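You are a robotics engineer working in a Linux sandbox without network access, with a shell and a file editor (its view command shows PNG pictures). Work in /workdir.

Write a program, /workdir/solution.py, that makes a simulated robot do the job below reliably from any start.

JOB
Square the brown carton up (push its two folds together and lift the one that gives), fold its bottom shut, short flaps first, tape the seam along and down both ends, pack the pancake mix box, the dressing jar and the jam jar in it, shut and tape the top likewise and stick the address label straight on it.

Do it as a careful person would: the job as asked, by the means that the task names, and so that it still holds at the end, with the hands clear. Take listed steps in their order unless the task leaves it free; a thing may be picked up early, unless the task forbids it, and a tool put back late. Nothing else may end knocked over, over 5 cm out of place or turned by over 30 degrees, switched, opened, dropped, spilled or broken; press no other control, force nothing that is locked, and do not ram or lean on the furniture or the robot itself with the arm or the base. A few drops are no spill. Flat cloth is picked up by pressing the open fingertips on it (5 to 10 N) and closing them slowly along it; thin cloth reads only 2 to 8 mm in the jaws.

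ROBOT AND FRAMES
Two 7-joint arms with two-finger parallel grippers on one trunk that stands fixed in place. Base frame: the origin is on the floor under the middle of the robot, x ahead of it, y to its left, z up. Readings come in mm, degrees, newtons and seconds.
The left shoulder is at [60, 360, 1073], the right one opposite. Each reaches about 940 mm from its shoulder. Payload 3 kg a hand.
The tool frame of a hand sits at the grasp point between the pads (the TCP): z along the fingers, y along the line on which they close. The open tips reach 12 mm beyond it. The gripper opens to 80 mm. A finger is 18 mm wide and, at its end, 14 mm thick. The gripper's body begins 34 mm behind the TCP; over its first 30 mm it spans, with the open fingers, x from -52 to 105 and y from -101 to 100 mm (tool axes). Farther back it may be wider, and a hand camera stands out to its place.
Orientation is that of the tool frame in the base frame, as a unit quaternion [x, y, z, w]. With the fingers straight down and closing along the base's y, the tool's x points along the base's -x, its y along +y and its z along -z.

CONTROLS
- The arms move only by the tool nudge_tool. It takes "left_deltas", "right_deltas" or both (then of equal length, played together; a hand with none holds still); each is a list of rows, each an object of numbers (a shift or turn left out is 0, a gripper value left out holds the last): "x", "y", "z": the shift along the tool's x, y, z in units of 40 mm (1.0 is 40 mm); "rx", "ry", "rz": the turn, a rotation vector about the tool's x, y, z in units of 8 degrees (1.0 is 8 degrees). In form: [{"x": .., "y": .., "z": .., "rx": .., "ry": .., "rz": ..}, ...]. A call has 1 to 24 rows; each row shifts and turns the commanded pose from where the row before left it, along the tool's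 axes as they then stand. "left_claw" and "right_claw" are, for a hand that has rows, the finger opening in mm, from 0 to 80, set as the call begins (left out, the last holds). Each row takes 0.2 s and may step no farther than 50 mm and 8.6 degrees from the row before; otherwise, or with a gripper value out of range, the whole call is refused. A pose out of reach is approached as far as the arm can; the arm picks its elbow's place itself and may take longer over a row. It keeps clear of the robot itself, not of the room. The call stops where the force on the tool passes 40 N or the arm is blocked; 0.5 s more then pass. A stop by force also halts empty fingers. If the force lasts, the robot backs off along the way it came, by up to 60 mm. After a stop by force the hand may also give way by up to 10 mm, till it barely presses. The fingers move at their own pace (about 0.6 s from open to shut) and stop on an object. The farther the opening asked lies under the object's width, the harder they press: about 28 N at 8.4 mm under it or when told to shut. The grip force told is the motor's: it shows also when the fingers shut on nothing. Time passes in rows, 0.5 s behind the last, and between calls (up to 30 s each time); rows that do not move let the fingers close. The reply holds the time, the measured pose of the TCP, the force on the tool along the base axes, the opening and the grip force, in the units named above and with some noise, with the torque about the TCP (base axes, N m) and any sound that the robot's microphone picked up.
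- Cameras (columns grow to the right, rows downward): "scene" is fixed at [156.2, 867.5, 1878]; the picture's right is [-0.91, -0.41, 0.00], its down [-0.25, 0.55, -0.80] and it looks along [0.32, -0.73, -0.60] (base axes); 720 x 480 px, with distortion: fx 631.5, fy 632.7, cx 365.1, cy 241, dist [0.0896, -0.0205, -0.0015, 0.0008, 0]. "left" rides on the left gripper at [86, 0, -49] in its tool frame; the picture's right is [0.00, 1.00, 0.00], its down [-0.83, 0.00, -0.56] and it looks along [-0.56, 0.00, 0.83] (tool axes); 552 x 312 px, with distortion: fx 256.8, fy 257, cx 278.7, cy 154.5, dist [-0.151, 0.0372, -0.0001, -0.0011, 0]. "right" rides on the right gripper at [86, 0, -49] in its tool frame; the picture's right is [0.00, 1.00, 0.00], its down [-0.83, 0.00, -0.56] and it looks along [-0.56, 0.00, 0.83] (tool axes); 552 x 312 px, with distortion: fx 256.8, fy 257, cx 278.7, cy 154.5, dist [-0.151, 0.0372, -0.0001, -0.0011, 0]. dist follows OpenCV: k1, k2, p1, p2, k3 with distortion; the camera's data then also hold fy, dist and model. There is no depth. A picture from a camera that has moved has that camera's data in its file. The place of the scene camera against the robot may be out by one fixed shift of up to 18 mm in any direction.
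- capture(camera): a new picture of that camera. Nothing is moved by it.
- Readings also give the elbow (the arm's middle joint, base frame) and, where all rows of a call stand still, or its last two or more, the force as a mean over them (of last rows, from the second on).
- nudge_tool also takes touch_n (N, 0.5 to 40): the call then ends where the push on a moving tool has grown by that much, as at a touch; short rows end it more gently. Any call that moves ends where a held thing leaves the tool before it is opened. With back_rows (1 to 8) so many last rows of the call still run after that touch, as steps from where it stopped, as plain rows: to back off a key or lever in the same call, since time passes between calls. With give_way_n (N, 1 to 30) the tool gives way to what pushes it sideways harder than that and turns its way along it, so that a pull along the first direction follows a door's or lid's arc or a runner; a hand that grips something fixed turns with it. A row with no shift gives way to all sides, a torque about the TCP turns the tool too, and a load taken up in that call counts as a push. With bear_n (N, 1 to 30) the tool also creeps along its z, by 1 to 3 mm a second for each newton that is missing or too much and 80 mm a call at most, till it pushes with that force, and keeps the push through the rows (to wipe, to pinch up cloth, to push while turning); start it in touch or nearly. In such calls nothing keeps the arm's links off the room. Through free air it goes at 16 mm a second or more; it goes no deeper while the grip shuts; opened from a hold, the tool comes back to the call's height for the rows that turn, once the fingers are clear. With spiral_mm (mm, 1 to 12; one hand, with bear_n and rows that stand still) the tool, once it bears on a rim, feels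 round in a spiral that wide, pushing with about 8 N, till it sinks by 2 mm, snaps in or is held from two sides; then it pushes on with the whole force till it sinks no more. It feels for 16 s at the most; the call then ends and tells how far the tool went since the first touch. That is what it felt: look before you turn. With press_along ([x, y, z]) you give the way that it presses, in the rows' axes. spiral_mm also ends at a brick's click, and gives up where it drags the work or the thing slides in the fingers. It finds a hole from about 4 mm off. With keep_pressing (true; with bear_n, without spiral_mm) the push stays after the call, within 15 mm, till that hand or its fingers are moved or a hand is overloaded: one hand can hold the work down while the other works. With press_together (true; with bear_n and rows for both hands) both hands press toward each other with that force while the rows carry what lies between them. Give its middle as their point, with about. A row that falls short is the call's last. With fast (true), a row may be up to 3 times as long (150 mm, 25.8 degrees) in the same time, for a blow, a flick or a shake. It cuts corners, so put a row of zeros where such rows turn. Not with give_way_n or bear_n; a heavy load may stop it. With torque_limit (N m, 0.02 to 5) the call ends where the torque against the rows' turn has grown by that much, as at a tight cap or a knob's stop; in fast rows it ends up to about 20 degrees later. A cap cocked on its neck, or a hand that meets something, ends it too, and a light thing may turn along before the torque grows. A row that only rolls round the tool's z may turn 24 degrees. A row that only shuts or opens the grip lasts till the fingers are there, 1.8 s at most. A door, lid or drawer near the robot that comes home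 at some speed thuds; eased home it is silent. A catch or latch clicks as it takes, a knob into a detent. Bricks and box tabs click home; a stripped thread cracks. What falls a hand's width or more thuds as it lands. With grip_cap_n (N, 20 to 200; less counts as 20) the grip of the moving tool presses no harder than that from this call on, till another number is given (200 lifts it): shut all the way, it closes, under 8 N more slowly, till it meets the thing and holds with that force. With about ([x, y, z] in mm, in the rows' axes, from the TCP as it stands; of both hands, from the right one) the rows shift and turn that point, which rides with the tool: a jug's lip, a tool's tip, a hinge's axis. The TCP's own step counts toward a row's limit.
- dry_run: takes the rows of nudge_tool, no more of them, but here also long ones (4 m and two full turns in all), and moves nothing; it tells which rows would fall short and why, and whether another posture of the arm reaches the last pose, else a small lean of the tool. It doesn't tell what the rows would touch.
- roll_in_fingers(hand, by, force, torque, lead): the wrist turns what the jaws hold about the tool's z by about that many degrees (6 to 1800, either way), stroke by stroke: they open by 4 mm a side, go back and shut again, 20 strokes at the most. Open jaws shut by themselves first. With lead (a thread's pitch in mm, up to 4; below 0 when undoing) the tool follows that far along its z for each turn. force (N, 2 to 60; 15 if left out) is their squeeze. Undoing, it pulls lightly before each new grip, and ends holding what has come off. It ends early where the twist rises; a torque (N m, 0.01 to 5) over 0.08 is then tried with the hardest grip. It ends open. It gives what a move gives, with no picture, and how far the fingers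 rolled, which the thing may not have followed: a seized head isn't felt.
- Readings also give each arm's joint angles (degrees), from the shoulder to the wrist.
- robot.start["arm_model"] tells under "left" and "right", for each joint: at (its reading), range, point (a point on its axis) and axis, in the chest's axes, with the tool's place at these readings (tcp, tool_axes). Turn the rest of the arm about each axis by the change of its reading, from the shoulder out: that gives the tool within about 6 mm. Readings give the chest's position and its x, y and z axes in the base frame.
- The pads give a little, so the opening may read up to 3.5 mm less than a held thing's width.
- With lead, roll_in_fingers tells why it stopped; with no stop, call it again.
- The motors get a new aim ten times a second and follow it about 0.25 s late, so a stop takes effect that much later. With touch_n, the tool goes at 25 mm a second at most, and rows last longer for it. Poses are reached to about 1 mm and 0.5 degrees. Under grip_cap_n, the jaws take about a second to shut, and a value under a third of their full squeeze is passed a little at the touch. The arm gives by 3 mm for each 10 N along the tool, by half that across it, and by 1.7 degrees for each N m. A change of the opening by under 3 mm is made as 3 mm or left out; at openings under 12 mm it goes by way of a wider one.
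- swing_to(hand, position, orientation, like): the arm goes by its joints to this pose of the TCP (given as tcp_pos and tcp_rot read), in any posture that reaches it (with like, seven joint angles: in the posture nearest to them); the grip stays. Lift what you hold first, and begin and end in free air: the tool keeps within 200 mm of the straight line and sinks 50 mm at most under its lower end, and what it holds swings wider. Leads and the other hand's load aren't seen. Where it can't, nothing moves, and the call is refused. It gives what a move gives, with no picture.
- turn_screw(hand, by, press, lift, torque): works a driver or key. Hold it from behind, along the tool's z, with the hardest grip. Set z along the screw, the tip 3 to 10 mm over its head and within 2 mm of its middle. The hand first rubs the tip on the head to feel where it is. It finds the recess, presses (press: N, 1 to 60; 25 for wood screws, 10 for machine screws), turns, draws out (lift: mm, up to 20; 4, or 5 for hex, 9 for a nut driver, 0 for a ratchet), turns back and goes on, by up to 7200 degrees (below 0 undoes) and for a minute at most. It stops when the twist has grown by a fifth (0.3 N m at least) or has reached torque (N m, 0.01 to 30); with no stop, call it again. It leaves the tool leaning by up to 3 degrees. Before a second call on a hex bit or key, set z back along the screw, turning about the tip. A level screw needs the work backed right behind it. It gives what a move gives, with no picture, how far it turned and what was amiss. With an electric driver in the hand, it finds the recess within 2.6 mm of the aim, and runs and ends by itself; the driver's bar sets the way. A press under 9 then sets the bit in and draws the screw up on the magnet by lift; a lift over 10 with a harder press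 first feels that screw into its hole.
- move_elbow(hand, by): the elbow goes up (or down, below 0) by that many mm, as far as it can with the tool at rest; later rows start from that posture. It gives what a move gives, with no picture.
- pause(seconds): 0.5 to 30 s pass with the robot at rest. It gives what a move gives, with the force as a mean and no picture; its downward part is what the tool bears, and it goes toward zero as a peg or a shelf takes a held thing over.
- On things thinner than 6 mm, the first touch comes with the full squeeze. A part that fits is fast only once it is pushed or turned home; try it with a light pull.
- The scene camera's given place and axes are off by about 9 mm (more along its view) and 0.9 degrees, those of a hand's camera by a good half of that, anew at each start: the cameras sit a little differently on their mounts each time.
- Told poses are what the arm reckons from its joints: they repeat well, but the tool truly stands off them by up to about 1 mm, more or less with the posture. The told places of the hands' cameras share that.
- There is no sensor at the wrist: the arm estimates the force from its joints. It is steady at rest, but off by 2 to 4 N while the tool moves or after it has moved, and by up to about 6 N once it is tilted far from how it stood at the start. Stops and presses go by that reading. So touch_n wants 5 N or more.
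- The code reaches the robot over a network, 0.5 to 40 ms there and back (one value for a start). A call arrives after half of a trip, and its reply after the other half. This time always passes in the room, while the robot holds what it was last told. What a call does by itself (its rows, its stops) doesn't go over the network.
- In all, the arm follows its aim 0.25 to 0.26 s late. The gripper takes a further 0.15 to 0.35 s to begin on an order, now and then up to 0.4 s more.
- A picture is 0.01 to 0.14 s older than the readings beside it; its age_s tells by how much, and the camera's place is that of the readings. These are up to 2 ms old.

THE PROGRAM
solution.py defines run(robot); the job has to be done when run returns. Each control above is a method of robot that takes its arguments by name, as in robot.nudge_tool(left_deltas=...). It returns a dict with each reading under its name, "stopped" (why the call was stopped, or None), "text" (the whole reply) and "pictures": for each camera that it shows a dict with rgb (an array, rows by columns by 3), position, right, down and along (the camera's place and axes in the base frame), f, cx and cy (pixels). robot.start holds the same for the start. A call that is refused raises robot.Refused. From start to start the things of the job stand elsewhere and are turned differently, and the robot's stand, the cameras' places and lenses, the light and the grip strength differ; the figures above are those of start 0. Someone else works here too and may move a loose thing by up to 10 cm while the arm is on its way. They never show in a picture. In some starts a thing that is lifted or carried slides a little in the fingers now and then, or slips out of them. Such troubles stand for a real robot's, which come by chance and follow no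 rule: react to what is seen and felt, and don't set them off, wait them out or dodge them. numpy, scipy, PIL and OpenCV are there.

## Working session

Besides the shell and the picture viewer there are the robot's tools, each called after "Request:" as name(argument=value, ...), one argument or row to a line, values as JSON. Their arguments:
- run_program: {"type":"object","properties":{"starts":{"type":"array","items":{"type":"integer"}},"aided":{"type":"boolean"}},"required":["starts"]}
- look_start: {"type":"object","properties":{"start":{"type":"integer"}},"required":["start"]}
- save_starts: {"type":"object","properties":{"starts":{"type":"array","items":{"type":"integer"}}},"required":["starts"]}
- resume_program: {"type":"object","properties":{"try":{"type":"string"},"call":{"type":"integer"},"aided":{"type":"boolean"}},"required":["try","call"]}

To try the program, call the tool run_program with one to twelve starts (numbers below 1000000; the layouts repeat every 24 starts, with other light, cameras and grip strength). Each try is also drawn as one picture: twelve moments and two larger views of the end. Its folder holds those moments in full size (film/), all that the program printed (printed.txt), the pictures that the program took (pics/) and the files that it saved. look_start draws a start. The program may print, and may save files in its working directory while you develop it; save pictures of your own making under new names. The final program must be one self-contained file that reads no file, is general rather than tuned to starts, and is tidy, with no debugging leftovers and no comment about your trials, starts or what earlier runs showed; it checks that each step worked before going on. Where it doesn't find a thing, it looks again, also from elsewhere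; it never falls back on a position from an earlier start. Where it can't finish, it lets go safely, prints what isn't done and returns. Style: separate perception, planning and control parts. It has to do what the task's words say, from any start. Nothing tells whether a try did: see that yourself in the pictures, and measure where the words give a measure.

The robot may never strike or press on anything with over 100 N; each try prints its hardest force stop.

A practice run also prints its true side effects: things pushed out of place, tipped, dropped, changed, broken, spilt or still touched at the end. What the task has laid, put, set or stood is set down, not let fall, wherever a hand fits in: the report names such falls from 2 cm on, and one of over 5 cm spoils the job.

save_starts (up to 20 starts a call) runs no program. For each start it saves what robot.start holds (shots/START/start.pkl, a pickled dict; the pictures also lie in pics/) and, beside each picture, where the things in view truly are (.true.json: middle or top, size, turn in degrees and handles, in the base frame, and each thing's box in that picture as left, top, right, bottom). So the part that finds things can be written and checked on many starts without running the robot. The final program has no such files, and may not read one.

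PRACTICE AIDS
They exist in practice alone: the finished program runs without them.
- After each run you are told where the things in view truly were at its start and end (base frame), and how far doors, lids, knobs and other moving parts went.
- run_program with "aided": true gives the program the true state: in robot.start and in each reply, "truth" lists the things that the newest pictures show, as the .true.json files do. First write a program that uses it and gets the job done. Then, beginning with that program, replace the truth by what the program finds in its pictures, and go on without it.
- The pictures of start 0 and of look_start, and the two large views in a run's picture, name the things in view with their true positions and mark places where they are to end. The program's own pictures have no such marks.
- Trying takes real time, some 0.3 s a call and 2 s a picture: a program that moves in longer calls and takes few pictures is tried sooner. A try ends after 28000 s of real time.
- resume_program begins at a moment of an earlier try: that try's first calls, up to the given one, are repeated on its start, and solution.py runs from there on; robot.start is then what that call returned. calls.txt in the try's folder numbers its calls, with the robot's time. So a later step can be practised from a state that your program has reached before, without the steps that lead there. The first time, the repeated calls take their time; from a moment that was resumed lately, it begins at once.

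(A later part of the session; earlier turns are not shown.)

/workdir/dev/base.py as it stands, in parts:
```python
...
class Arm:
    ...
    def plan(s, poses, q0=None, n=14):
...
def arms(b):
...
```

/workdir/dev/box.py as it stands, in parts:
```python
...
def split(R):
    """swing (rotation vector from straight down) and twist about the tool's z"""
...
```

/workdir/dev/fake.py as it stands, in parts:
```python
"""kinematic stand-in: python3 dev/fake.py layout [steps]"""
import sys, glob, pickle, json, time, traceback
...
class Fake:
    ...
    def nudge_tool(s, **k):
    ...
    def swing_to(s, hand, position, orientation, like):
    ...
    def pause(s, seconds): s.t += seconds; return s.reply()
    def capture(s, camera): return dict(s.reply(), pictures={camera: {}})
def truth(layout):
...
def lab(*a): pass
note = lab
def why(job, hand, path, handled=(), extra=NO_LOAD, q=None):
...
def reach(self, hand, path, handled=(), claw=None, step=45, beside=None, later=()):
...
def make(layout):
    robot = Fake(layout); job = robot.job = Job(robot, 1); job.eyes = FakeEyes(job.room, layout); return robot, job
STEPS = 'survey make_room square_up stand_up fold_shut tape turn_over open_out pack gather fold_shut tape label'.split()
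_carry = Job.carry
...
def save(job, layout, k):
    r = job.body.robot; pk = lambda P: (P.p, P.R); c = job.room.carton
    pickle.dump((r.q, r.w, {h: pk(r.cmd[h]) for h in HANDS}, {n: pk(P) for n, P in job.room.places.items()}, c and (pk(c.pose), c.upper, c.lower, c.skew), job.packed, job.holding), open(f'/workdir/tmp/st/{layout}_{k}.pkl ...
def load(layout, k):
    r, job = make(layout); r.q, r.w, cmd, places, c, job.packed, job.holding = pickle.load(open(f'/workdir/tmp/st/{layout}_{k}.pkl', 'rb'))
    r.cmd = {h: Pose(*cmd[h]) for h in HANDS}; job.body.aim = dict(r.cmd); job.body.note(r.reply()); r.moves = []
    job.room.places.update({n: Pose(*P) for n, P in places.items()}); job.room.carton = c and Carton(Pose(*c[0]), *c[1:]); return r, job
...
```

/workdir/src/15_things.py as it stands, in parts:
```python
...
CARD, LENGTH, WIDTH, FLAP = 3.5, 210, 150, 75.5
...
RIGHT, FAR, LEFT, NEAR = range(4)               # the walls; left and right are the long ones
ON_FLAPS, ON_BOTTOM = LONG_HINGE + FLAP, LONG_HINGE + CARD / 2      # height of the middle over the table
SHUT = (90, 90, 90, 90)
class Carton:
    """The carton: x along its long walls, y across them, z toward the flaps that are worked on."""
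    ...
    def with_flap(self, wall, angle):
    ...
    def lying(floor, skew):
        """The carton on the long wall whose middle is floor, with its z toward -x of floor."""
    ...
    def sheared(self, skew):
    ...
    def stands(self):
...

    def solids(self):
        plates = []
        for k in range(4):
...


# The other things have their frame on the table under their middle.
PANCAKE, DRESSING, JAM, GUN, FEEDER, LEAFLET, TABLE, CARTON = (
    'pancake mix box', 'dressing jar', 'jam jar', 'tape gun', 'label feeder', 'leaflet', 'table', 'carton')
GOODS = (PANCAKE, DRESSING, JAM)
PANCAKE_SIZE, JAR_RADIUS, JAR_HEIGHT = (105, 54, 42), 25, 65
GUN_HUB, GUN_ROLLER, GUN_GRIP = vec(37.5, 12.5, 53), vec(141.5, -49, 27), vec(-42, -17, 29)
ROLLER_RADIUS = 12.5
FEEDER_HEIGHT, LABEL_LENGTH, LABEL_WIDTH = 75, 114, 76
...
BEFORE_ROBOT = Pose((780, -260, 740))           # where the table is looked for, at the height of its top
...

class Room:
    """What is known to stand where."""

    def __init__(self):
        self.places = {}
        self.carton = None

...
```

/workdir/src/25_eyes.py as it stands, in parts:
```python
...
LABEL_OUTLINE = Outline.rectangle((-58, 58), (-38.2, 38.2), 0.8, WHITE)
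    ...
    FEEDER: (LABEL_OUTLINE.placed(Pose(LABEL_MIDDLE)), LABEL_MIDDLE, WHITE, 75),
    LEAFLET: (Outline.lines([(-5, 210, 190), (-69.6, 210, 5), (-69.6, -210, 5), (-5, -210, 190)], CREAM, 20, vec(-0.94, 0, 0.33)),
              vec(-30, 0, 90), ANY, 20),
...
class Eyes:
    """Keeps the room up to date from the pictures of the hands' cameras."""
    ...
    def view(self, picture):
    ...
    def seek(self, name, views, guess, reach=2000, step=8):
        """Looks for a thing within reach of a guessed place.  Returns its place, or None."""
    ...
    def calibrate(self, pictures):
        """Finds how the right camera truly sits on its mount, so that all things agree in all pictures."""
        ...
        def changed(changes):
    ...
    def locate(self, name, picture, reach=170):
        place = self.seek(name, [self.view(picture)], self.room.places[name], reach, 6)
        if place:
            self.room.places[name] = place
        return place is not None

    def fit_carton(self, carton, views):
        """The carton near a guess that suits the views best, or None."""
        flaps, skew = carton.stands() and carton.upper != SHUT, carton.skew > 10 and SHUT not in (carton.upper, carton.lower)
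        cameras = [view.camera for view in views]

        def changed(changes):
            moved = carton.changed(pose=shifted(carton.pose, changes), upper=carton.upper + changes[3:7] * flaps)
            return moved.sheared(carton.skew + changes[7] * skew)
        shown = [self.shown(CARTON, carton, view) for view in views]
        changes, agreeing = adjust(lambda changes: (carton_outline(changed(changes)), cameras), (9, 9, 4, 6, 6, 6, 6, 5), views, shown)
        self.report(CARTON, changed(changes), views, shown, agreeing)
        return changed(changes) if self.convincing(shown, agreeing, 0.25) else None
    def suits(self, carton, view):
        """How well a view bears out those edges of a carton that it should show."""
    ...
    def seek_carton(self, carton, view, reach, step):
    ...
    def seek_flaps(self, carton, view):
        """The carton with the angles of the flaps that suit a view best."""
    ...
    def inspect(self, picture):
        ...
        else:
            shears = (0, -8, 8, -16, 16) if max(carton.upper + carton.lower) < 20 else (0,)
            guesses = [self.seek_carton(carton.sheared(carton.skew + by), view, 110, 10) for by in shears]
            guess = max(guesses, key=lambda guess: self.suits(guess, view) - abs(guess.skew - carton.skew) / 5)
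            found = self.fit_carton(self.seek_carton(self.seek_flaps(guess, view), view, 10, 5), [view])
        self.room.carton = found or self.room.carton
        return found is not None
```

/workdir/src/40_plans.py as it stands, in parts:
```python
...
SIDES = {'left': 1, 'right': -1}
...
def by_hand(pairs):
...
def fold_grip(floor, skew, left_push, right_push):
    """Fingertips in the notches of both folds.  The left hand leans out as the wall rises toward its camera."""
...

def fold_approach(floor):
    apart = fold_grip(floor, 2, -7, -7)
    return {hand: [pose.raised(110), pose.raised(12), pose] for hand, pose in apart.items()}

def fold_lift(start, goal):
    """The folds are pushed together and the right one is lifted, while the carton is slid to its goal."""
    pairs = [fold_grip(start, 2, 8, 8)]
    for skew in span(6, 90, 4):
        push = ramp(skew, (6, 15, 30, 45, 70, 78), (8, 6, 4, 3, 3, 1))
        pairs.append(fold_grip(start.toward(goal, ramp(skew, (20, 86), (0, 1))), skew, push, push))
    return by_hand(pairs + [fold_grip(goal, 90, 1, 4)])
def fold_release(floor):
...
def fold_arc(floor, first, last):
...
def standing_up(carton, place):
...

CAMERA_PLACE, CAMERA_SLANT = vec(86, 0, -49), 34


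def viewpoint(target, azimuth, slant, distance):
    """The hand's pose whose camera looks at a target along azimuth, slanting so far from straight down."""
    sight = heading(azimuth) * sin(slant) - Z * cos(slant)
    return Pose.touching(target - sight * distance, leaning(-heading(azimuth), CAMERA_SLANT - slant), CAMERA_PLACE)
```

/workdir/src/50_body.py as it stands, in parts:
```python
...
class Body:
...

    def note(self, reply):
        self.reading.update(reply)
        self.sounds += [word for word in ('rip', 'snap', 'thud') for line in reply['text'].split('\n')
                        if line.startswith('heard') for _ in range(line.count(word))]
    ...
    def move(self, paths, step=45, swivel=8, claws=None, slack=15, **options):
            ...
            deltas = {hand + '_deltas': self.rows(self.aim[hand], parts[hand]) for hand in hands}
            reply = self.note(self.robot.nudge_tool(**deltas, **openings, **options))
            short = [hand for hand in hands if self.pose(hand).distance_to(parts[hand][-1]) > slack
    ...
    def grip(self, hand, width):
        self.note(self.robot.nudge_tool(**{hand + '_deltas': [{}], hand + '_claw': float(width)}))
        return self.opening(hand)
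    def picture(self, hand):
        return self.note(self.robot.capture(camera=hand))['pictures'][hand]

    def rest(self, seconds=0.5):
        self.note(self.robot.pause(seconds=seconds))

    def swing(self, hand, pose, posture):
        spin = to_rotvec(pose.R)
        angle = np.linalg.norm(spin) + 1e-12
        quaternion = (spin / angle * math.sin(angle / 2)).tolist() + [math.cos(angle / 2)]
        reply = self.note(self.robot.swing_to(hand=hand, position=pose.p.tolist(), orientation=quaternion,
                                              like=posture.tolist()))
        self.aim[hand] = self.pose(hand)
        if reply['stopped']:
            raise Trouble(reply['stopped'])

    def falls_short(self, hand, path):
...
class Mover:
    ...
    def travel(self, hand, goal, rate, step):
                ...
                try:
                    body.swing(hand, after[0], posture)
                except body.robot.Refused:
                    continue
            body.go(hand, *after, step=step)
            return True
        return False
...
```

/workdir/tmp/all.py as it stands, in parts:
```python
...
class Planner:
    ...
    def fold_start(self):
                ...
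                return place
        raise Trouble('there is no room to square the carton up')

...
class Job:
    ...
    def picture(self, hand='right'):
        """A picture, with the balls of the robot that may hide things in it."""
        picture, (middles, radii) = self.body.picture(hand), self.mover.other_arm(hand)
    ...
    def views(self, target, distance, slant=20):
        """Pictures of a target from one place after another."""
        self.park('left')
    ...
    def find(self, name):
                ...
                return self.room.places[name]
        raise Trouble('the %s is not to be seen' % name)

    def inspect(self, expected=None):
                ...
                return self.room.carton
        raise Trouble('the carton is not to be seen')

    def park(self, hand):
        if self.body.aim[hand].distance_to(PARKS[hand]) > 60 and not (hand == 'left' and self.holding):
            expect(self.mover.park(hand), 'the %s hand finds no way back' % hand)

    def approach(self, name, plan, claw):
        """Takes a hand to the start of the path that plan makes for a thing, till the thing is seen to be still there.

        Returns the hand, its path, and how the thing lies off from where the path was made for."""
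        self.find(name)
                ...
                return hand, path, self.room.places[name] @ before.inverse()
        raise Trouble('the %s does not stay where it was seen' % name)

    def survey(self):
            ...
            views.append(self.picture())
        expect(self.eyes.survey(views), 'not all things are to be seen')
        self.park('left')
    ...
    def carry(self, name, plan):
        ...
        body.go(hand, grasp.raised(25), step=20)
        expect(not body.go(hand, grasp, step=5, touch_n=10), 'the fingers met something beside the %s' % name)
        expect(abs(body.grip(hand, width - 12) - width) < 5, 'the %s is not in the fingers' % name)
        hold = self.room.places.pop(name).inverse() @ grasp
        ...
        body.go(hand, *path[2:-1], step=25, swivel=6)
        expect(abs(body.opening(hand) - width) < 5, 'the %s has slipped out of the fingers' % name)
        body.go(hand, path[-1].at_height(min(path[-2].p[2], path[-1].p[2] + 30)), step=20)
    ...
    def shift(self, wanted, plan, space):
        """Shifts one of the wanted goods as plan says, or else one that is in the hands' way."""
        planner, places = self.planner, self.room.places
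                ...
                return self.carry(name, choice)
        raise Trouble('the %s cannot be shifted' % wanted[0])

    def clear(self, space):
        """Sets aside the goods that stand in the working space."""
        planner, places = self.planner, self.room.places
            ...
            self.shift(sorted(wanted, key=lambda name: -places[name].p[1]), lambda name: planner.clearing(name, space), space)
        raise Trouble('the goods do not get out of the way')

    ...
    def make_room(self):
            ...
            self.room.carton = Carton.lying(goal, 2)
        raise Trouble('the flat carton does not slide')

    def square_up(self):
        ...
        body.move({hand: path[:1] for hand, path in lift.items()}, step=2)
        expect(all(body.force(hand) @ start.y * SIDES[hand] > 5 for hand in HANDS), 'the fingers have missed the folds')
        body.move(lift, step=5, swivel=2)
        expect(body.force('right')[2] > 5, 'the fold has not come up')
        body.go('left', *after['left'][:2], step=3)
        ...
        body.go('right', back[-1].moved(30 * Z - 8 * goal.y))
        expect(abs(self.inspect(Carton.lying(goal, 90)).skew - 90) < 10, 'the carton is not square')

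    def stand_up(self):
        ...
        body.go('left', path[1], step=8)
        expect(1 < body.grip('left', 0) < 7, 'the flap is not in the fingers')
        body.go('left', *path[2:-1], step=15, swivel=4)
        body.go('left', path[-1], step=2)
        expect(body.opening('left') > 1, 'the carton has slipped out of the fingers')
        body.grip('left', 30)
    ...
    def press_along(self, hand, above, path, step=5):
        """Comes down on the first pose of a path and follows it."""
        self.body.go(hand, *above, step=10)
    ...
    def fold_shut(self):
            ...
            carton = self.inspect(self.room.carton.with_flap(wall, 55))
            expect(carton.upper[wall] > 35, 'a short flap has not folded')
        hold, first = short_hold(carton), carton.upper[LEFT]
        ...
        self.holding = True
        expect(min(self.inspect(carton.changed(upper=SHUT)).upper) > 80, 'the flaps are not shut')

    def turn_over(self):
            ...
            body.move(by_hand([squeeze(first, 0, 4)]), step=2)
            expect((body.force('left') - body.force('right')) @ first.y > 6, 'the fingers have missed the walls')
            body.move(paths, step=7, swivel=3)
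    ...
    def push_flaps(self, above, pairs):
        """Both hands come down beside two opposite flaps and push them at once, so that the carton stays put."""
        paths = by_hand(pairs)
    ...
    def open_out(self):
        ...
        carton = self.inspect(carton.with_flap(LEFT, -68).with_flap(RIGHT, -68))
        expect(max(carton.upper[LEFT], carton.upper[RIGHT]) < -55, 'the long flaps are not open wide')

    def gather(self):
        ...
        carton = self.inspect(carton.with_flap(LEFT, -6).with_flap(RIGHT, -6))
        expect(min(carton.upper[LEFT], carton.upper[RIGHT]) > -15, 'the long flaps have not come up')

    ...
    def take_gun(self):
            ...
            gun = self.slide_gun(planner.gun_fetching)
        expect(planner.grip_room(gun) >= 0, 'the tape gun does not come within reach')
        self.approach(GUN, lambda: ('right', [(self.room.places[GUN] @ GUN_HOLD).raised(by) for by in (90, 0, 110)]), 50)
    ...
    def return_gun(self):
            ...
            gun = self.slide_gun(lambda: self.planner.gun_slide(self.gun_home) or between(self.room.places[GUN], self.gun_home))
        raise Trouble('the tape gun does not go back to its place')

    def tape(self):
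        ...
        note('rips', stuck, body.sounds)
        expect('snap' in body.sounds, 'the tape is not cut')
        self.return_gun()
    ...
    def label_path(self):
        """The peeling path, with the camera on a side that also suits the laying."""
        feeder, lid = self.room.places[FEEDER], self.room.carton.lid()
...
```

View /workdir/tmp/m.png

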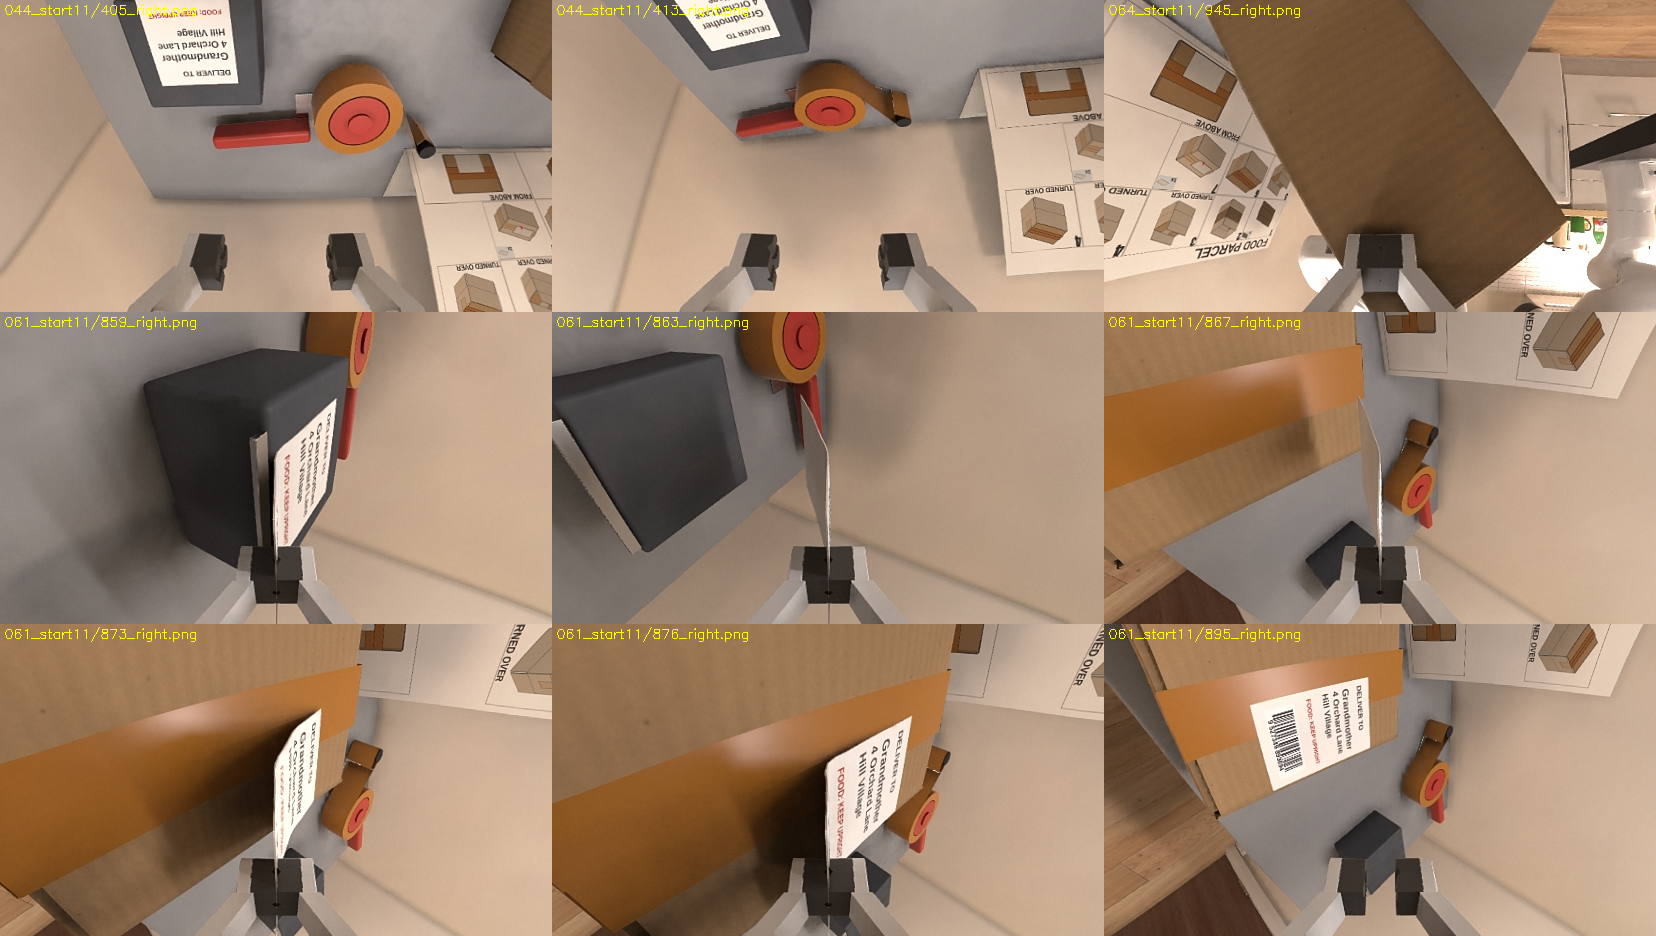

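```bash
cd /workdir
python3 - <<'E'
exec(open('/workdir/tmp/sub.py').read())
f='src/15_things.py'
sub(f,"""PANCAKE, DRESSING, JAM, GUN, FEEDER, LEAFLET, TABLE, CARTON = (
    'pancake mix box', 'dressing jar', 'jam jar', 'tape gun', 'label feeder', 'leaflet', 'table', 'carton')""",
"""PANCAKE, DRESSING, JAM, GUN, FEEDER, LABEL, LEAFLET, TABLE, CARTON = (
    'pancake mix box', 'dressing jar', 'jam jar', 'tape gun', 'label feeder', 'label', 'leaflet', 'table', 'carton')""")
sub(f,"""}



class Room""","""}


class Room""")
sub(f,"""    def solids(self):
        plates""","""    def holds(self, place):
        return self.lower == SHUT and (np.abs(self.pose.inner(place.p)[:2]) < (LENGTH / 2, WIDTH / 2)).all()

    def solids(self):
        plates""")
f='src/25_eyes.py'
sub(f,"""    LEAFLET: (Outline""","""    LABEL: (LABEL_OUTLINE, 0 * Z, WHITE, 90),
    LEAFLET: (Outline""")
sub(f,"""        place = self.seek(name, [self.view(picture)], self.room.places[name], reach, 6)
        if place:
            self.room.places[name] = place
        return place is not None
""","""        place = self.seek(name, [self.view(picture)], self.room.places[name], reach, 6)
        if place:
            self.room.places[name] = place
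        return place is not None

    def glance(self, view):
        \"\"\"Notes where things have gone that a view should show and does not.\"\"\"
        for name, place in self.room.places.items():
            shown = self.shown(name, place, view)
            if name != TABLE and shown.mean() > 0.4 and not self.room.carton.holds(place):
                outline = self.outline(name, place).part(shown)
                if view.evidence(outline.points, outline.along, outline.inward, outline.colours, 6).mean() < 0.35:
                    found = self.seek(name, [view], place, 130)
                    if found and found.distance_to(place) > 12:
                        self.room.places[name] = found
""")
sub(f,"""            shears = (0, -8, 8, -16, 16) if max(carton.upper + carton.lower) < 20 else (0,)
            guesses = [self.seek_carton(carton.sheared(carton.skew + by), view, 110, 10) for by in shears]
            guess = max(guesses, key=lambda guess: self.suits(guess, view) - abs(guess.skew - carton.skew) / 5)
            found = self.fit_carton(self.seek_carton(self.seek_flaps(guess, view), view, 10, 5), [view])
        self.room.carton = found or self.room.carton
""","""            skews = (range(2, 135, 11) if not carton.stands() else range(74, 107, 8) if max(carton.upper + carton.lower) < 20
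                     else [carton.skew])
            guesses = [self.seek_carton(carton.sheared(skew), view, 110, 10) for skew in skews]
            guess = max(guesses, key=lambda guess: self.suits(guess, view) - abs(guess.skew - carton.skew) / 10)
            found = self.fit_carton(self.seek_carton(self.seek_flaps(guess, view), view, 10, 5), [view])
        if found:
            self.room.carton = found
            self.glance(view)
""")
E
cat > src/60_job.py <<'E'
# =============================================================================================
# Control: the job
# =============================================================================================

TRIES = 3


def expect(condition, complaint):
    if not condition:
        raise Trouble(complaint)


def possible(action):
    try:
        action()
    except Trouble:
        return False
    return True


class Job:
    """The steps of the job.  Each looks first, does what is left to do, and checks what came of it."""

    def __init__(self, robot):
        self.body = Body(robot)
        self.room = Room()
        self.mover = Mover(self.body, self.room)
        self.planner = Planner(self.mover.arms, self.room)
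        self.eyes = Eyes(self.room)
        self.taken = {}                 # for a hand: what it holds, and where that was taken from with which grasp
        self.holding = False            # whether the left hand holds the flaps shut
        self.gun_home = None

    def steps(self):
        return [('find the things', self.survey), ('square the carton up', self.square_up), ('stand it on its top', self.stand_up),
                ('shut and tape its bottom', self.close), ('turn it over', self.turn_over), ('open its top out', self.open_out),
                ('pack the goods', self.pack), ('raise the top flaps', self.gather), ('shut and tape its top', self.close),
                ('put the tape gun back', self.return_gun), ('stick the label on', self.label)]

    def attempt(self, step):
        """Tries a step till it works.  Returns None, or what stood against it."""
        for _ in range(TRIES):
            try:
                return step()
            except Trouble as trouble:
                complaint = str(trouble)
                note('trouble', trouble)
                self.let_go()
        return complaint

    # ---- looking

    def picture(self, hand='right'):
        """A picture, with the balls of the robot that may hide things in it."""
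        picture, (middles, radii) = self.body.picture(hand), self.mover.other_arm(hand)
        fingers = finger_balls(self.body.opening(hand))
        fingers[:, :3] = self.body.pose(hand).outer(fingers[:, :3])
        return dict(picture, hand=hand, hiding=np.vstack([np.column_stack([middles[0], radii]), fingers]))

    def views(self, target, distance, slant, azimuth=None):
        """Pictures of a target from one place after another."""
        self.park('left')
        azimuth = bearing(self.planner.out_from('right', target)) if azimuth is None else azimuth
        for aside, slanting, farther in OTHER_VIEWS:
            pose = viewpoint(target, azimuth + aside, slant + slanting, distance + farther)
            if possible(lambda: self.mover.reach('right', [pose], claw=80)):
                yield self.picture()

    def find(self, name):
        for picture in self.views(self.room.places[name].p + 50 * Z, 290, 28):
            if self.eyes.locate(name, picture):
                return self.room.places[name]
        raise Trouble('the %s is not to be seen' % name)

    def inspect(self, expected=None):
        """Looks at the carton, which should be as expected; a lying tube is looked into."""
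        carton = self.room.carton = expected or self.room.carton
        top = max(solid.corners()[:, 2].max() for solid in carton.solids())
        for picture in (self.views(carton.pose.at_height(top - 30).p, 330, 20) if carton.stands() or carton.skew < 10
                        else self.views(carton.pose.at(0, 0, 70), 350, 48, carton.floor().yaw)):
            if self.eyes.inspect(picture):
                return self.room.carton
        raise Trouble('the carton is not to be seen')

    def approach(self, name, plan, claw):
        """Takes a hand to the start of the path that plan makes for a thing, till the thing is seen to be still there.

        Returns the hand, its path, and how the thing lies off from where the path was made for."""
        places = self.room.places
        self.find(name)
        for _ in range(4):
            (hand, path), before = plan(), places[name]
            self.park(OTHER[hand])
            self.mover.reach(hand, path, (name, CARTON), claw)
            if self.eyes.locate(name, self.picture(hand)) and places[name].distance_to(before) < 16 and places[name].angle_to(before) < 10:
                places[name] = places[name] if hand == 'right' else before
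                return hand, path, places[name] @ before.inverse()
            self.find(name)
        raise Trouble('the %s does not stay where it was seen' % name)

    def survey(self):
        """Looks round till all things are found, then from all sides to learn how the camera sits."""
        pictures = []

        def look(*where):
            if possible(lambda: self.mover.reach('right', [viewpoint(*where)])):
                pictures.append(self.picture())
        for count, (ahead, aside, azimuth) in enumerate(SURVEY_VIEWS, 1):
            look((self.room.places.get(TABLE) or BEFORE_ROBOT).at(ahead, aside, 0), azimuth, 35, 480)
            if count >= 3 and self.eyes.survey(pictures):
                break
        else:
            raise Trouble('not all things are to be seen')
        self.park('left')
        for azimuth, slant, distance in CALIBRATING_VIEWS:
            look(self.room.carton.pose.p, azimuth, slant, distance)
        self.eyes.calibrate(pictures)

    # ---- getting clear

    def park(self, hand):
        if self.body.aim[hand].distance_to(PARKS[hand]) > 60 and not (hand == 'left' and self.holding):
            expect(self.mover.park(hand), 'the %s hand finds no way back' % hand)

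    def take(self, hand, name, grasp, width, claw):
        """Comes down on a thing, grips it and lifts it a little."""
        body = self.body
        body.go(hand, grasp.raised(35), step=20)
        expect(not body.go(hand, grasp, step=5, touch_n=10), 'the fingers met something beside the %s' % name)
        expect(abs(body.grip(hand, claw) - width) < 5, 'the %s is not in the fingers' % name)
        self.taken[hand] = name, self.room.places.pop(name), grasp, width
        self.mover.loads[hand] = load_balls(name, self.taken[hand][1].inverse() @ grasp)
        body.go(hand, grasp.raised(14), step=5)

    def release(self, hand, height):
        """Opens a hand; what it held is taken to be under it, at this height."""
        name, place, grasp, width = self.taken.pop(hand)
        place = self.body.pose(hand) @ grasp.inverse() @ place
        self.room.places[name] = Pose.upright(place.p, place.yaw).at_height(height)
        self.mover.loads[hand] = NO_LOAD
        self.body.grip(hand, max(width + 14, 50))

    def set_down(self, hand, pose):
        _, place, grasp, _ = self.taken[hand]
        self.body.go(hand, pose.at_height(min(self.body.aim[hand].p[2], pose.p[2] + 30)), step=20)
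        self.body.go(hand, pose.raised(-1), step=2, touch_n=10)
        self.release(hand, (pose @ grasp.inverse() @ place).p[2])

    def put_back(self, hand):
        _, place, grasp, width = self.taken[hand]
        if abs(self.body.opening(hand) - width) < 8:
            if self.body.aim[hand].distance_to(grasp) > 20:
                self.mover.reach(hand, [grasp.raised(100), grasp], step=25)
            self.set_down(hand, grasp)
        else:
            self.release(hand, place.p[2])
        self.body.go(hand, self.body.aim[hand].raised(90), step=20)

    def let_go(self):
        """Puts back what the hands hold and takes them clear."""
        body = self.body
        self.holding = False
        body.rest()
        for hand in ('right', 'left'):
            if hand in self.taken:
                possible(lambda: self.put_back(hand))
            elif body.aim[hand].p[2] < PARKS[hand].p[2] - 30:
                possible(lambda: body.go(hand, body.aim[hand].backed(30).raised(15), body.aim[hand].backed(30).raised(90),
                                         claw=max(30, body.opening(hand)), step=10))
        for hand in HANDS:
            possible(lambda: self.park(hand))

    # ---- the goods

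    def loose_goods(self):
        return [name for name in GOODS if not self.room.carton.holds(self.room.places[name])]

    def carry(self, name, plan):
        """Takes a good and sets it down at the end of the path that plan makes.  If it slips, it is taken again."""
        body, width = self.body, PANCAKE_SIZE[1] if name == PANCAKE else 2 * JAR_RADIUS
        for _ in range(TRIES):
            hand, path, change = self.approach(name, plan, 76)
            try:
                self.take(hand, name, change @ path[1], width, width - 12)
                body.go(hand, *path[2:-1], step=25, swivel=6)
                expect(abs(body.opening(hand) - width) < 5, 'the %s has slipped out of the fingers' % name)
                self.set_down(hand, path[-1])
            except Trouble as trouble:
                note('trouble', trouble)
                self.let_go()
                if name in self.room.places and not self.room.carton.holds(self.find(name)):
                    continue
                return
            body.go(hand, body.aim[hand].at_height(max(pose.p[2] for pose in path)), step=25)
            return
        raise Trouble('the %s cannot be carried' % name)

    def shift(self, wanted, plan, space):
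        """Shifts one of the wanted goods as plan says, or else one that is in the hands' way."""
        planner, places = self.planner, self.room.places
        others = sorted(set(self.loose_goods()) - {wanted[0]}, key=lambda name: places[name].distance_to(places[wanted[0]]))
        choices = [(name, functools.partial(plan, name)) for name in wanted]
        choices += [(name, functools.partial(planner.freeing, name, wanted[0], space)) for name in others]
        for name, choice in choices:
            if possible(choice):
                return self.carry(name, choice)
        raise Trouble('the %s cannot be shifted' % wanted[0])

    def clear(self, space):
        """Sets aside the goods that stand in the working space."""
        planner, places = self.planner, self.room.places
        for _ in range(8):
            wanted = [name for name in self.loose_goods() if planner.in_way(name, places[name], space)]
            if not wanted:
                return
            self.shift(sorted(wanted, key=lambda name: -places[name].p[1]), lambda name: planner.clearing(name, space), space)
        raise Trouble('the goods do not get out of the way')

    def pack(self):
        planner = self.planner
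        for name in self.loose_goods():
            self.inspect()
            for _ in range(4):
                if not possible(lambda: planner.packing(name)):
                    self.shift([name], lambda name: planner.fetching(name, NO_LOAD), NO_LOAD)
            self.carry(name, lambda: planner.packing(name))
            expect(self.room.carton.holds(self.find(name)), 'the %s is not in the carton' % name)

    # ---- the carton

    def make_room(self):
        """Slides the flat carton to where both hands get at its folds, and clears the table round it."""
        body, planner = self.body, self.planner
        for _ in range(4):
            floor = self.room.carton.floor()
            goal = floor if planner.fold_room(floor) >= 4 else planner.fold_start()
            self.clear(planner.working_space(goal))
            if goal is not floor:
                path = riding(flat_press(floor, 3), [floor, floor.toward(goal, 1.05)])
                self.mover.reach('right', [path[0].raised(60)] + path, (CARTON,), 80)
                body.go('right', path[0].raised(8), step=15)
                body.go('right', path[0], step=2)
                body.go('right', path[1], step=5, swivel=1)
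                body.go('right', path[1].raised(60))
            if self.inspect(Carton.lying(goal, 2)).floor().distance_to(floor) < 5 and goal is floor:
                return
        raise Trouble('the flat carton does not slide')

    def lift_fold(self):
        """Both hands push the folds together and raise the right one, till the walls stand square."""
        body, carton, goal = self.body, self.room.carton, self.planner.fold_goal()
        approach, lift = fold_approach(carton.floor(), carton.skew), fold_lift(carton.floor(), goal, carton.skew)
        after = {'left': fold_release(goal), 'right': fold_arc(goal, 90, 133)}
        for hand in ('right', 'left'):
            self.mover.reach(hand, approach[hand] + lift[hand] + after[hand], (CARTON,), 30)
        self.room.carton = carton.sheared(45)
        body.move({hand: path[1:2] for hand, path in approach.items()}, step=20)
        body.move({hand: path[2:] for hand, path in approach.items()}, step=4)
        body.move({hand: path[:1] for hand, path in lift.items()}, step=2)
        expect(carton.skew > 10 or all(body.force(hand) @ goal.y * SIDES[hand] > 5 for hand in HANDS), 'the fingers have missed the folds')
        body.move(lift, step=5, swivel=2)
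        self.room.carton = Carton.lying(goal, 90)
        expect(body.force('right')[2] > 4, 'the fold has not come up')
        body.go('left', *after['left'][:2], step=3)
        body.go('left', *after['left'][2:])

    def square_up(self):
        """The creases are bent well past square, since they spring back."""
        body = self.body
        if self.room.carton.skew > 10:
            self.inspect()
        if self.room.carton.skew < 10:
            self.make_room()
        if self.room.carton.skew < 75:
            self.lift_fold()
        else:
            touch = fold_arc(self.room.carton.floor(), self.room.carton.skew, 133)
            self.mover.reach('right', [touch[0].raised(60)] + touch, (CARTON,), 30)
            body.go('right', touch[0].raised(10), step=10)
        floor = self.room.carton.floor()
        body.go('right', *fold_arc(floor, self.room.carton.skew, 133), step=4)
        back = fold_arc(floor, 130, 89)
        body.go('right', *back, step=5)
        body.go('right', back[-1].moved(30 * Z - 8 * floor.y))
        expect(abs(self.inspect(Carton.lying(floor, 90)).skew - 90) < 13, 'the carton is not square')

    def stand_up(self):
        body, carton = self.body, self.room.carton
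        if carton.stands():
            self.inspect()
            return
        poses = standing_up(carton, self.planner.site())
        paths = ([pinch.moved(carton.pose.z * 45)] + riding(pinch, [carton.pose] + poses)
                 for pinch in (flap_pinch(carton, aside, camera) for aside in (20, 40, 60) for camera in (1, -1)))
        path = self.planner.best(paths, CARTON, hand='left')
        self.park('right')
        self.mover.reach('left', path, (CARTON,), 30)
        body.go('left', path[1], step=8)
        expect(1 < body.grip('left', 0) < 7, 'the flap is not in the fingers')
        body.go('left', *path[2:-1], step=15, swivel=4)
        body.go('left', path[-1], step=2)
        expect(body.opening('left') > 1, 'the carton has slipped out of the fingers')
        self.room.carton = carton.changed(pose=poses[-1].raised(1.5))
        body.grip('left', 30)
        body.go('left', path[-1].raised(60))

    def press_along(self, hand, above, path, step=5):
        """Comes down on the first pose of a path and follows it."""
        self.body.go(hand, *above, step=10)
        self.body.go(hand, path[0], step=2)
        self.body.go(hand, *path[1:], step=step)

    def ride_flap(self, above, path):
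        self.mover.reach('right', above + path, (CARTON,), 0)
        self.press_along('right', above, path)

    def fold_short_flaps(self):
        for wall in (FAR, NEAR):
            if self.room.carton.upper[wall] < 35:
                above, fold, leaving = short_folding(self.room.carton, wall)
                self.ride_flap(above, fold)
                self.body.go('right', *leaving, step=8)
                expect(self.inspect(self.room.carton.with_flap(wall, 55)).upper[wall] > 35, 'a short flap has not folded')

    def fold_long_flaps(self):
        """The right hand holds the short flaps down till the left flap lies over them; the left one ends astride the seam."""
        body, mover, carton = self.body, self.mover, self.room.carton
        hold, first = short_hold(carton), carton.upper[LEFT]
        if first < 35:
            mover.reach('right', [hold.raised(90), hold], (CARTON,), 80)
            body.go('right', hold.raised(55))
            body.go('right', hold, step=5)
            self.room.carton = carton.with_flap(FAR, 90).with_flap(NEAR, 90)
        fold, rest = long_folding(carton, 'left', first, max(45, first)), long_folding(carton, 'left', max(45, first), 90)
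        above = [fold[0].raised(20).moved(carton.pose.y * 60), fold[0].raised(20), fold[0].raised(9)]
        mover.reach('left', above + fold, (CARTON,), 0, later=rest + [seam_press(carton), side_press(carton)])
        self.press_along('left', above[1:], fold)
        if first < 35:
            body.go('right', hold.backed(25), step=5)
            body.go('right', hold.backed(150))
        body.go('left', *rest, step=5)
        self.room.carton = self.room.carton.with_flap(LEFT, 90)
        fold = long_folding(carton, 'right', carton.upper[RIGHT], 90)
        self.ride_flap([fold[0].raised(40), fold[0].raised(9)], fold)
        body.go('left', seam_press(carton), claw=30, step=3, swivel=4)
        body.go('right', fold[-1].raised(12), step=4)
        body.go('right', fold[-1].backed(110))
        self.holding = True
        expect(self.inspect(carton.changed(upper=SHUT)).upper == SHUT, 'the flaps are not shut')

    def close(self):
        self.stage_gun()
        self.inspect()
        self.fold_short_flaps()
        self.fold_long_flaps()
        self.tape()

    def turn_over(self):
        body, carton, site = self.body, self.inspect(), self.planner.site()
        if carton.lower == SHUT:
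            return
        self.clear(self.planner.working_space())
        turns, apart = turning_over(carton, site), squeeze(carton.pose, 0, -25)
        self.mover.reach_both({hand: [apart[hand].raised(110), apart[hand]] + turns[0][2][hand] + turns[1][2][hand] for hand in HANDS},
                              (CARTON,), {'left': 0, 'right': 60})
        body.move(by_hand([apart]), step=25)
        for first, last, paths in turns:
            body.move(by_hand([squeeze(first, 0, -15), squeeze(first, 0, -4)]), step=10, swivel=6)
            body.move(by_hand([squeeze(first, 0, 4)]), step=2)
            expect((body.force('left') - body.force('right')) @ first.y > 6, 'the fingers have missed the walls')
            body.move(paths, step=7, swivel=3)
            body.move(by_hand([squeeze(last, 90, -15)]), step=3)
            if first is carton.pose:
                body.move(by_hand([squeeze(last, turned, -15) for turned in span(90, 0, 15)]), step=10, swivel=6)
        body.move(by_hand([squeeze(last.raised(25), 90, -25), squeeze(last.raised(190), 90, -60)]))
        self.inspect(Carton(site.raised(ON_BOTTOM), lower=SHUT))

    def push_flaps(self, above, pairs):
        """Both hands come down beside two opposite flaps and push them at once, so that the carton stays put."""
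        paths = by_hand(pairs)
        self.mover.reach_both({hand: [path[0].raised(above)] + path for hand, path in paths.items()}, (CARTON,),
                              dict.fromkeys(HANDS, 50))
        self.body.move(paths, step=8)
        self.body.move({hand: [path[-1].raised(above)] for hand, path in paths.items()})

    def open_out(self):
        """Sets the goods ready, then bends the long flaps far out to let the hand in."""
        planner = self.planner
        space = planner.working_space()
        for name in GOODS * 2:
            place, fetch = self.room.places[name], functools.partial(planner.fetching, space=space)
            if not planner.takeable(name, place, 6) or not planner.packable(name, place, 4) and possible(lambda: fetch(name)):
                self.shift([name], fetch, space)
        self.clear(space)
        carton = self.inspect()
        self.push_flaps(50, [long_spread(carton, angle) for angle in np.r_[span(14, -135, 10), -135, -135, span(-120, -30, 15)]])
        carton = self.inspect(carton.with_flap(LEFT, -68).with_flap(RIGHT, -68))
        expect(max(carton.upper[LEFT], carton.upper[RIGHT]) < -55, 'the long flaps are not open wide')

    def gather(self):
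        carton = self.inspect()
        first = min(carton.upper[LEFT], carton.upper[RIGHT]) - 12
        pairs = [long_gather(carton, angle) for angle in np.r_[span(first, 18, 10), span(8, -22, 10)]]
        beside = {hand: pose.moved(carton.pose.y * SIDES[hand] * 22) for hand, pose in pairs[0].items()}
        self.push_flaps(70, [beside] + pairs)
        carton = self.inspect(carton.with_flap(LEFT, -6).with_flap(RIGHT, -6))
        expect(min(carton.upper[LEFT], carton.upper[RIGHT]) > -18, 'the long flaps have not come up')

    # ---- taping

    def slide_gun(self, plan):
        _, path, change = self.approach(GUN, lambda: self.planner.gun_dragging(plan()), 44)
        start = self.room.places[GUN]
        self.gun_home = self.gun_home or start
        self.press_along('right', [change @ path[1]], [change @ path[2]] + path[3:-1], step=4)
        self.room.places[GUN] = path[-2] @ (change @ path[2]).inverse() @ start
        self.body.go('right', path[-1], step=15)

    def stage_gun(self):
        """Slides the gun to where its handle can be taken."""
        for _ in range(5):
            if self.planner.grip_room(self.find(GUN)) >= 0:
                return
            self.slide_gun(self.planner.gun_fetching)
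        raise Trouble('the tape gun does not come within reach')

    def take_gun(self):
        places = self.room.places
        self.stage_gun()
        self.approach(GUN, lambda: ('right', [(places[GUN] @ GUN_HOLD).raised(by) for by in (90, 0, 110)]), 50)
        self.gun_home, grip = self.gun_home or places[GUN], places[GUN] @ GUN_HOLD
        self.take('right', GUN, grip, HANDLE_WIDTH, 0)
        snap(self, 'lifted')
        self.body.go('right', grip.raised(100), step=20)

    def return_gun(self):
        places = self.room.places
        for _ in range(5):
            if self.find(GUN).distance_to(self.gun_home) < 20 and places[GUN].angle_to(self.gun_home) < 12:
                return
            self.slide_gun(lambda: self.planner.gun_slide(self.gun_home) or between(places[GUN], self.gun_home))
        raise Trouble('the tape gun does not go back to its place')

    def tape(self):
        body, mover = self.body, self.mover
        carton = self.room.carton
        self.take_gun()
        lid = carton.lid()
        far, top, near = ([gun_pose(lid, *stop) @ GUN_HOLD for stop in track] for track in tape_track())
        cut = [gun_pose(lid, *stop) @ GUN_HOLD for stop in cutting_track()]
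        start = far[0].moved(lid.x * 15)
        mover.reach('right', [start.raised(100), start] + far + top[:5], (CARTON,), step=25, later=top[5:] + near + cut)
        snap(self, 'above')
        body.sounds.clear()
        self.press_along('right', [start, far[0].moved(lid.x * 8)], far, step=3)
        snap(self, 'far')
        body.go('right', *top[:5], step=4)
        aside = side_press(carton)
        body.go('left', body.aim['left'].raised(15), step=5)
        body.go('left', body.aim['left'].moved(lid.y * 40 + Z * 30), aside.raised(35), claw=40)
        self.press_along('left', [aside.raised(14)], [aside] * 2)
        body.go('right', *top[5:], step=5, swivel=2)
        snap(self, 'top')
        body.go('right', *near, step=3, swivel=3)
        snap(self, 'near')
        body.go('right', *cut, step=6, swivel=3)
        for ahead in range(8, 22, 2):
            if 'snap' not in body.sounds:
                body.go('right', cut[-1].moved(lid.x * ahead), step=2)
        snap(self, 'cut')
        body.go('right', cut[-1].moved(-lid.x * 25), step=5)
        body.go('right', cut[-1].moved(-lid.x * 25 - lid.y * 170).at_height(1080), step=20)
        body.go('left', aside.moved(lid.y * 30 + Z * 60))
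        self.holding = False
        self.park('left')
        expect('snap' in body.sounds, 'the tape is not cut')
        self.put_back('right')

    # ---- labelling

    def label_path(self):
        """The peeling path, with the camera on a side that also suits the laying."""
        feeder, lid = self.room.places[FEEDER], self.room.carton.lid()
        arm, solids = self.mover.arms['right'], self.room.solids(FEEDER, CARTON)
        camera = max((-1, 1), key=lambda camera: min(arm.best_rating(path, solids, finger_balls(0))
                                                     for path in (label_peeling(feeder, camera), label_laying(lid, camera))))
        return 'right', label_peeling(feeder, camera)

    def label(self):
        body = self.body
        lid = self.inspect().lid()
        _, peel, change = self.approach(FEEDER, self.label_path, 50)
        path = label_laying(lid, np.sign(peel[0].x @ self.room.places[FEEDER].y))
        body.go('right', change @ peel[1], step=5)
        body.grip('right', 0)
        body.go('right', *(change @ pose for pose in peel[2:]), step=5)
        snap(self, 'peeled')
        self.mover.loads['right'] = LABEL_BALLS
        self.mover.reach('right', path, (CARTON, *GOODS), step=15)
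        self.mover.loads['right'] = NO_LOAD
        snap(self, 'over')
        body.go('right', *path[1:], step=4)
        body.go('right', path[-1].raised(4), claw=12)
        body.rest(1)
        body.go('right', path[-1].raised(4).backed(40), step=3)
        body.go('right', path[-1].raised(70).backed(40))
        self.press_label(lid)

    def press_label(self, lid):
        stops = span(48, -48, 16)
        self.mover.reach('right', [label_dab(lid, stops[0], -50), label_dab(lid, stops[-1], 0)], (CARTON,), 24)
        for along in stops:
            self.press_along('right', [label_dab(lid, along, -8)], [label_dab(lid, along, depth) for depth in (5, 5, -8)])
        self.body.go('right', label_dab(lid, stops[-1], -80))
        self.inspect()


def run(robot):
    job = Job(robot)
    steps = job.steps()
    for done, (_, step) in enumerate(steps):
        complaint = job.attempt(step)
        if complaint:
            print('Stopped because %s.  Not done: %s.' % (complaint, '; '.join(task for task, _ in steps[done:])))
            return
    job.let_go()
E
python3 - <<'E'
exec(open('/workdir/tmp/sub.py').read())
f='src/15_things.py'
sub(f,"ROLLER_RADIUS = 12.5","ROLLER_RADIUS, HANDLE_WIDTH = 12.5, 22")
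f='src/40_plans.py'
sub(f,"""def fold_approach(floor):
    apart = fold_grip(floor, 2, -7, -7)""","""def fold_approach(floor, skew=2):
    apart = fold_grip(floor, skew, -7, -7)""")
sub(f,"def fold_lift(start, goal):","def fold_lift(start, goal, first=2):")
sub(f,"""    pairs = [fold_grip(start, 2, 8, 8)]
    for skew in span(6, 90, 4):
""","""    pairs = []
    for skew in span(first, 90, 4):
""")
sub(f,"ramp(skew, (20, 86), (0, 1))","ramp(skew, (max(20, first), 86), (0, 1))")
sub(f,"""CAMERA_PLACE, CAMERA_SLANT = vec(86, 0, -49), 34
""","""CAMERA_PLACE, CAMERA_SLANT = vec(86, 0, -49), 34
SURVEY_VIEWS = ((-60, -280, -25), (-20, -20, 5), (-80, 240, 40),              # the target on the table, and the azimuth
                (60, -330, 0), (60, 330, 55), (-120, 0, 25), (0, -200, 30), (0, 200, 15))
CALIBRATING_VIEWS = ((170, 8, 340), (85, 24, 400), (0, 0, 280), (-80, 24, 340))              # azimuth, slant, distance
OTHER_VIEWS = ((0, 0, 0), (-20, 5, 30), (20, 5, 0), (-45, 10, 0), (45, 10, 0), (0, 15, 130), (-20, 25, 60), (-80, 0, 0), (80, 0, 0))
""")
f='src/50_body.py'
sub(f,"""    def note(self, reply):
        self.reading.update(reply)
""","""    def ask(self, control, **arguments):
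        try:
            reply = getattr(self.robot, control)(**arguments)
        except self.robot.Refused as refusal:
            raise Trouble('the robot refused: %s' % refusal) from refusal
        self.reading.update(reply)
""")
sub(f,"self.note(self.robot.nudge_tool(**deltas, **openings, **options))","self.ask('nudge_tool', **deltas, **openings, **options)")
sub(f,"self.note(self.robot.nudge_tool(**{hand + '_deltas': [{}], hand + '_claw': float(width)}))","self.ask('nudge_tool', **{hand + '_deltas': [{}], hand + '_claw': float(width)})")
sub(f,"self.note(self.robot.capture(camera=hand))","self.ask('capture', camera=hand)")
sub(f,"self.note(self.robot.pause(seconds=seconds))","self.ask('pause', seconds=seconds)")
sub(f,"""        spin = to_rotvec(pose.R)
        angle""","""        \"\"\"Takes an arm to a posture.  Returns whether the robot would.\"\"\"
        spin = to_rotvec(pose.R)
        angle""")
sub(f,"""        reply = self.note(self.robot.swing_to(hand=hand, position=pose.p.tolist(), orientation=quaternion,
                                              like=posture.tolist()))
        self.aim[hand] = self.pose(hand)
        if reply['stopped']:
            raise Trouble(reply['stopped'])
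""","""        try:
            reply = self.ask('swing_to', hand=hand, position=pose.p.tolist(), orientation=quaternion, like=posture.tolist())
        except Trouble:
            return False
        self.aim[hand] = self.pose(hand)
        if reply['stopped']:
            raise Trouble(reply['stopped'])
        return True
""")
sub(f,"""                try:
                    body.swing(hand, after[0], posture)
                except body.robot.Refused:
                    continue
""","""                if not body.swing(hand, after[0], posture):
                    continue
""")
f='dev/fake.py'
sub(f,"Job(robot, 1)","Job(robot)")
sub(f,"note = lab","snap = lab\ndef note(_, t): print('  trouble', t)")
sub(f,"STEPS = 'survey make_room square_up stand_up fold_shut tape turn_over open_out pack gather fold_shut tape label'.split()","STEPS = 'survey square_up stand_up close turn_over open_out pack gather close return_gun label'.split()")
sub(f,"c and (pk(c.pose), c.upper, c.lower, c.skew), job.packed, job.holding)","c and (pk(c.pose), c.upper, c.lower, c.skew), job.gun_home and pk(job.gun_home), job.holding)")
sub(f,"places, c, job.packed, job.holding =","places, c, home, job.holding =")
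sub(f,"job.body.note(r.reply());","job.body.reading.update(r.reply()); job.gun_home = home and Pose(*home);")
sub(f,"pictures={camera: {}})","pictures={camera: {}})")
E
cat tmp/fk.sh; OMP_NUM_THREADS=1 timeout 500 python3 dev/fake.py 19
```

```text
#!/bin/bash
cd /workdir; export OMP_NUM_THREADS=1
L=(${@:-0 1 2 3 5 7 8 9 10 11 12 14 15 16 17 18 19 20 21 22 23}); n=${#L[@]}; h=$((n/2))
python3 dev/fake.py -q ${L[@]:0:$h} > tmp/f1.txt 2>&1 & python3 dev/fake.py -q ${L[@]:$h} > tmp/f2.txt 2>&1; wait
cat tmp/f1.txt tmp/f2.txt | cut -c1-220
19:0 survey    t  24 n 15 cpu  1 swings 0 gap  45 (27, 4) (29, 4) (230, 'jam j') (182, 'leafl') 
19:1 square_up t 141 n 80 cpu  9 swings 3 gap  63 (15, 7) (11, 4) (-1, 'table') (18, 'label') 
19:2 stand_up  t 171 n 93 cpu  3 swings 2 gap  85 (27, 4) (14, 4) (87, 'table') (377, 'label') 
19:3 close     t 431 n197 cpu 20 swings 0 gap  -1 (26, 4) (11, 4) (113, 'jam j') (1, 'label') ([2048, 2039], [18, 20])
19:4 turn_over t 493 n223 cpu  9 swings 1 gap 175 (19, 4) (20, 2) (11, 'table') (-6, 'tape ') 
19:5 open_out  t 595 n283 cpu 10 swings 0 gap  47 (21, 4) (0, 4) (24, 'panca') (30, 'dress') 
19:6 pack      t 717 n350 cpu  8 swings 2 gap  23 (27, 4) (17, 4) (376, 'dress') (12, 'dress') 
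19:7 gather    t 746 n362 cpu  1 swings 0 gap 124 (27, 4) (44, 4) (83, 'table') (40, 'label') 
  no way right [ 405. -375.  869.] -> [ 827. -217. 1069.] other gap 152.24613848115814
   q [-22.  59.  32.  60.  64.  83.  73.] arm 55 margin 27 j4 at 3/22 []
   q [ 13.  60. -35.  60. 115. 108.  73.] arm 39 margin 26 j4 at 3/22 []
   q [  8.  57. -26.  60. 108. 105.  72.] arm 51 margin 26 j4 at 3/22 []
   q [-30.  64.  49.  61.  49.  77.  76.] arm 145 margin 31 j4 at 0/2 []
   q [-22.  59.  32.  60.  64.  83.  73.] arm 135 margin 30 j4 at 0/2 []
   q [ 13.  60. -35.  60. 115. 108.  73.] arm 74 margin 30 j4 at 0/2 []
19:8 close TROUBLE the right hand finds no way there [('close', 2049), ('tape', 2145), ('reach', 89), ('reach', 1655)]
19 end 885 424 j d j j p p* d* j*
```

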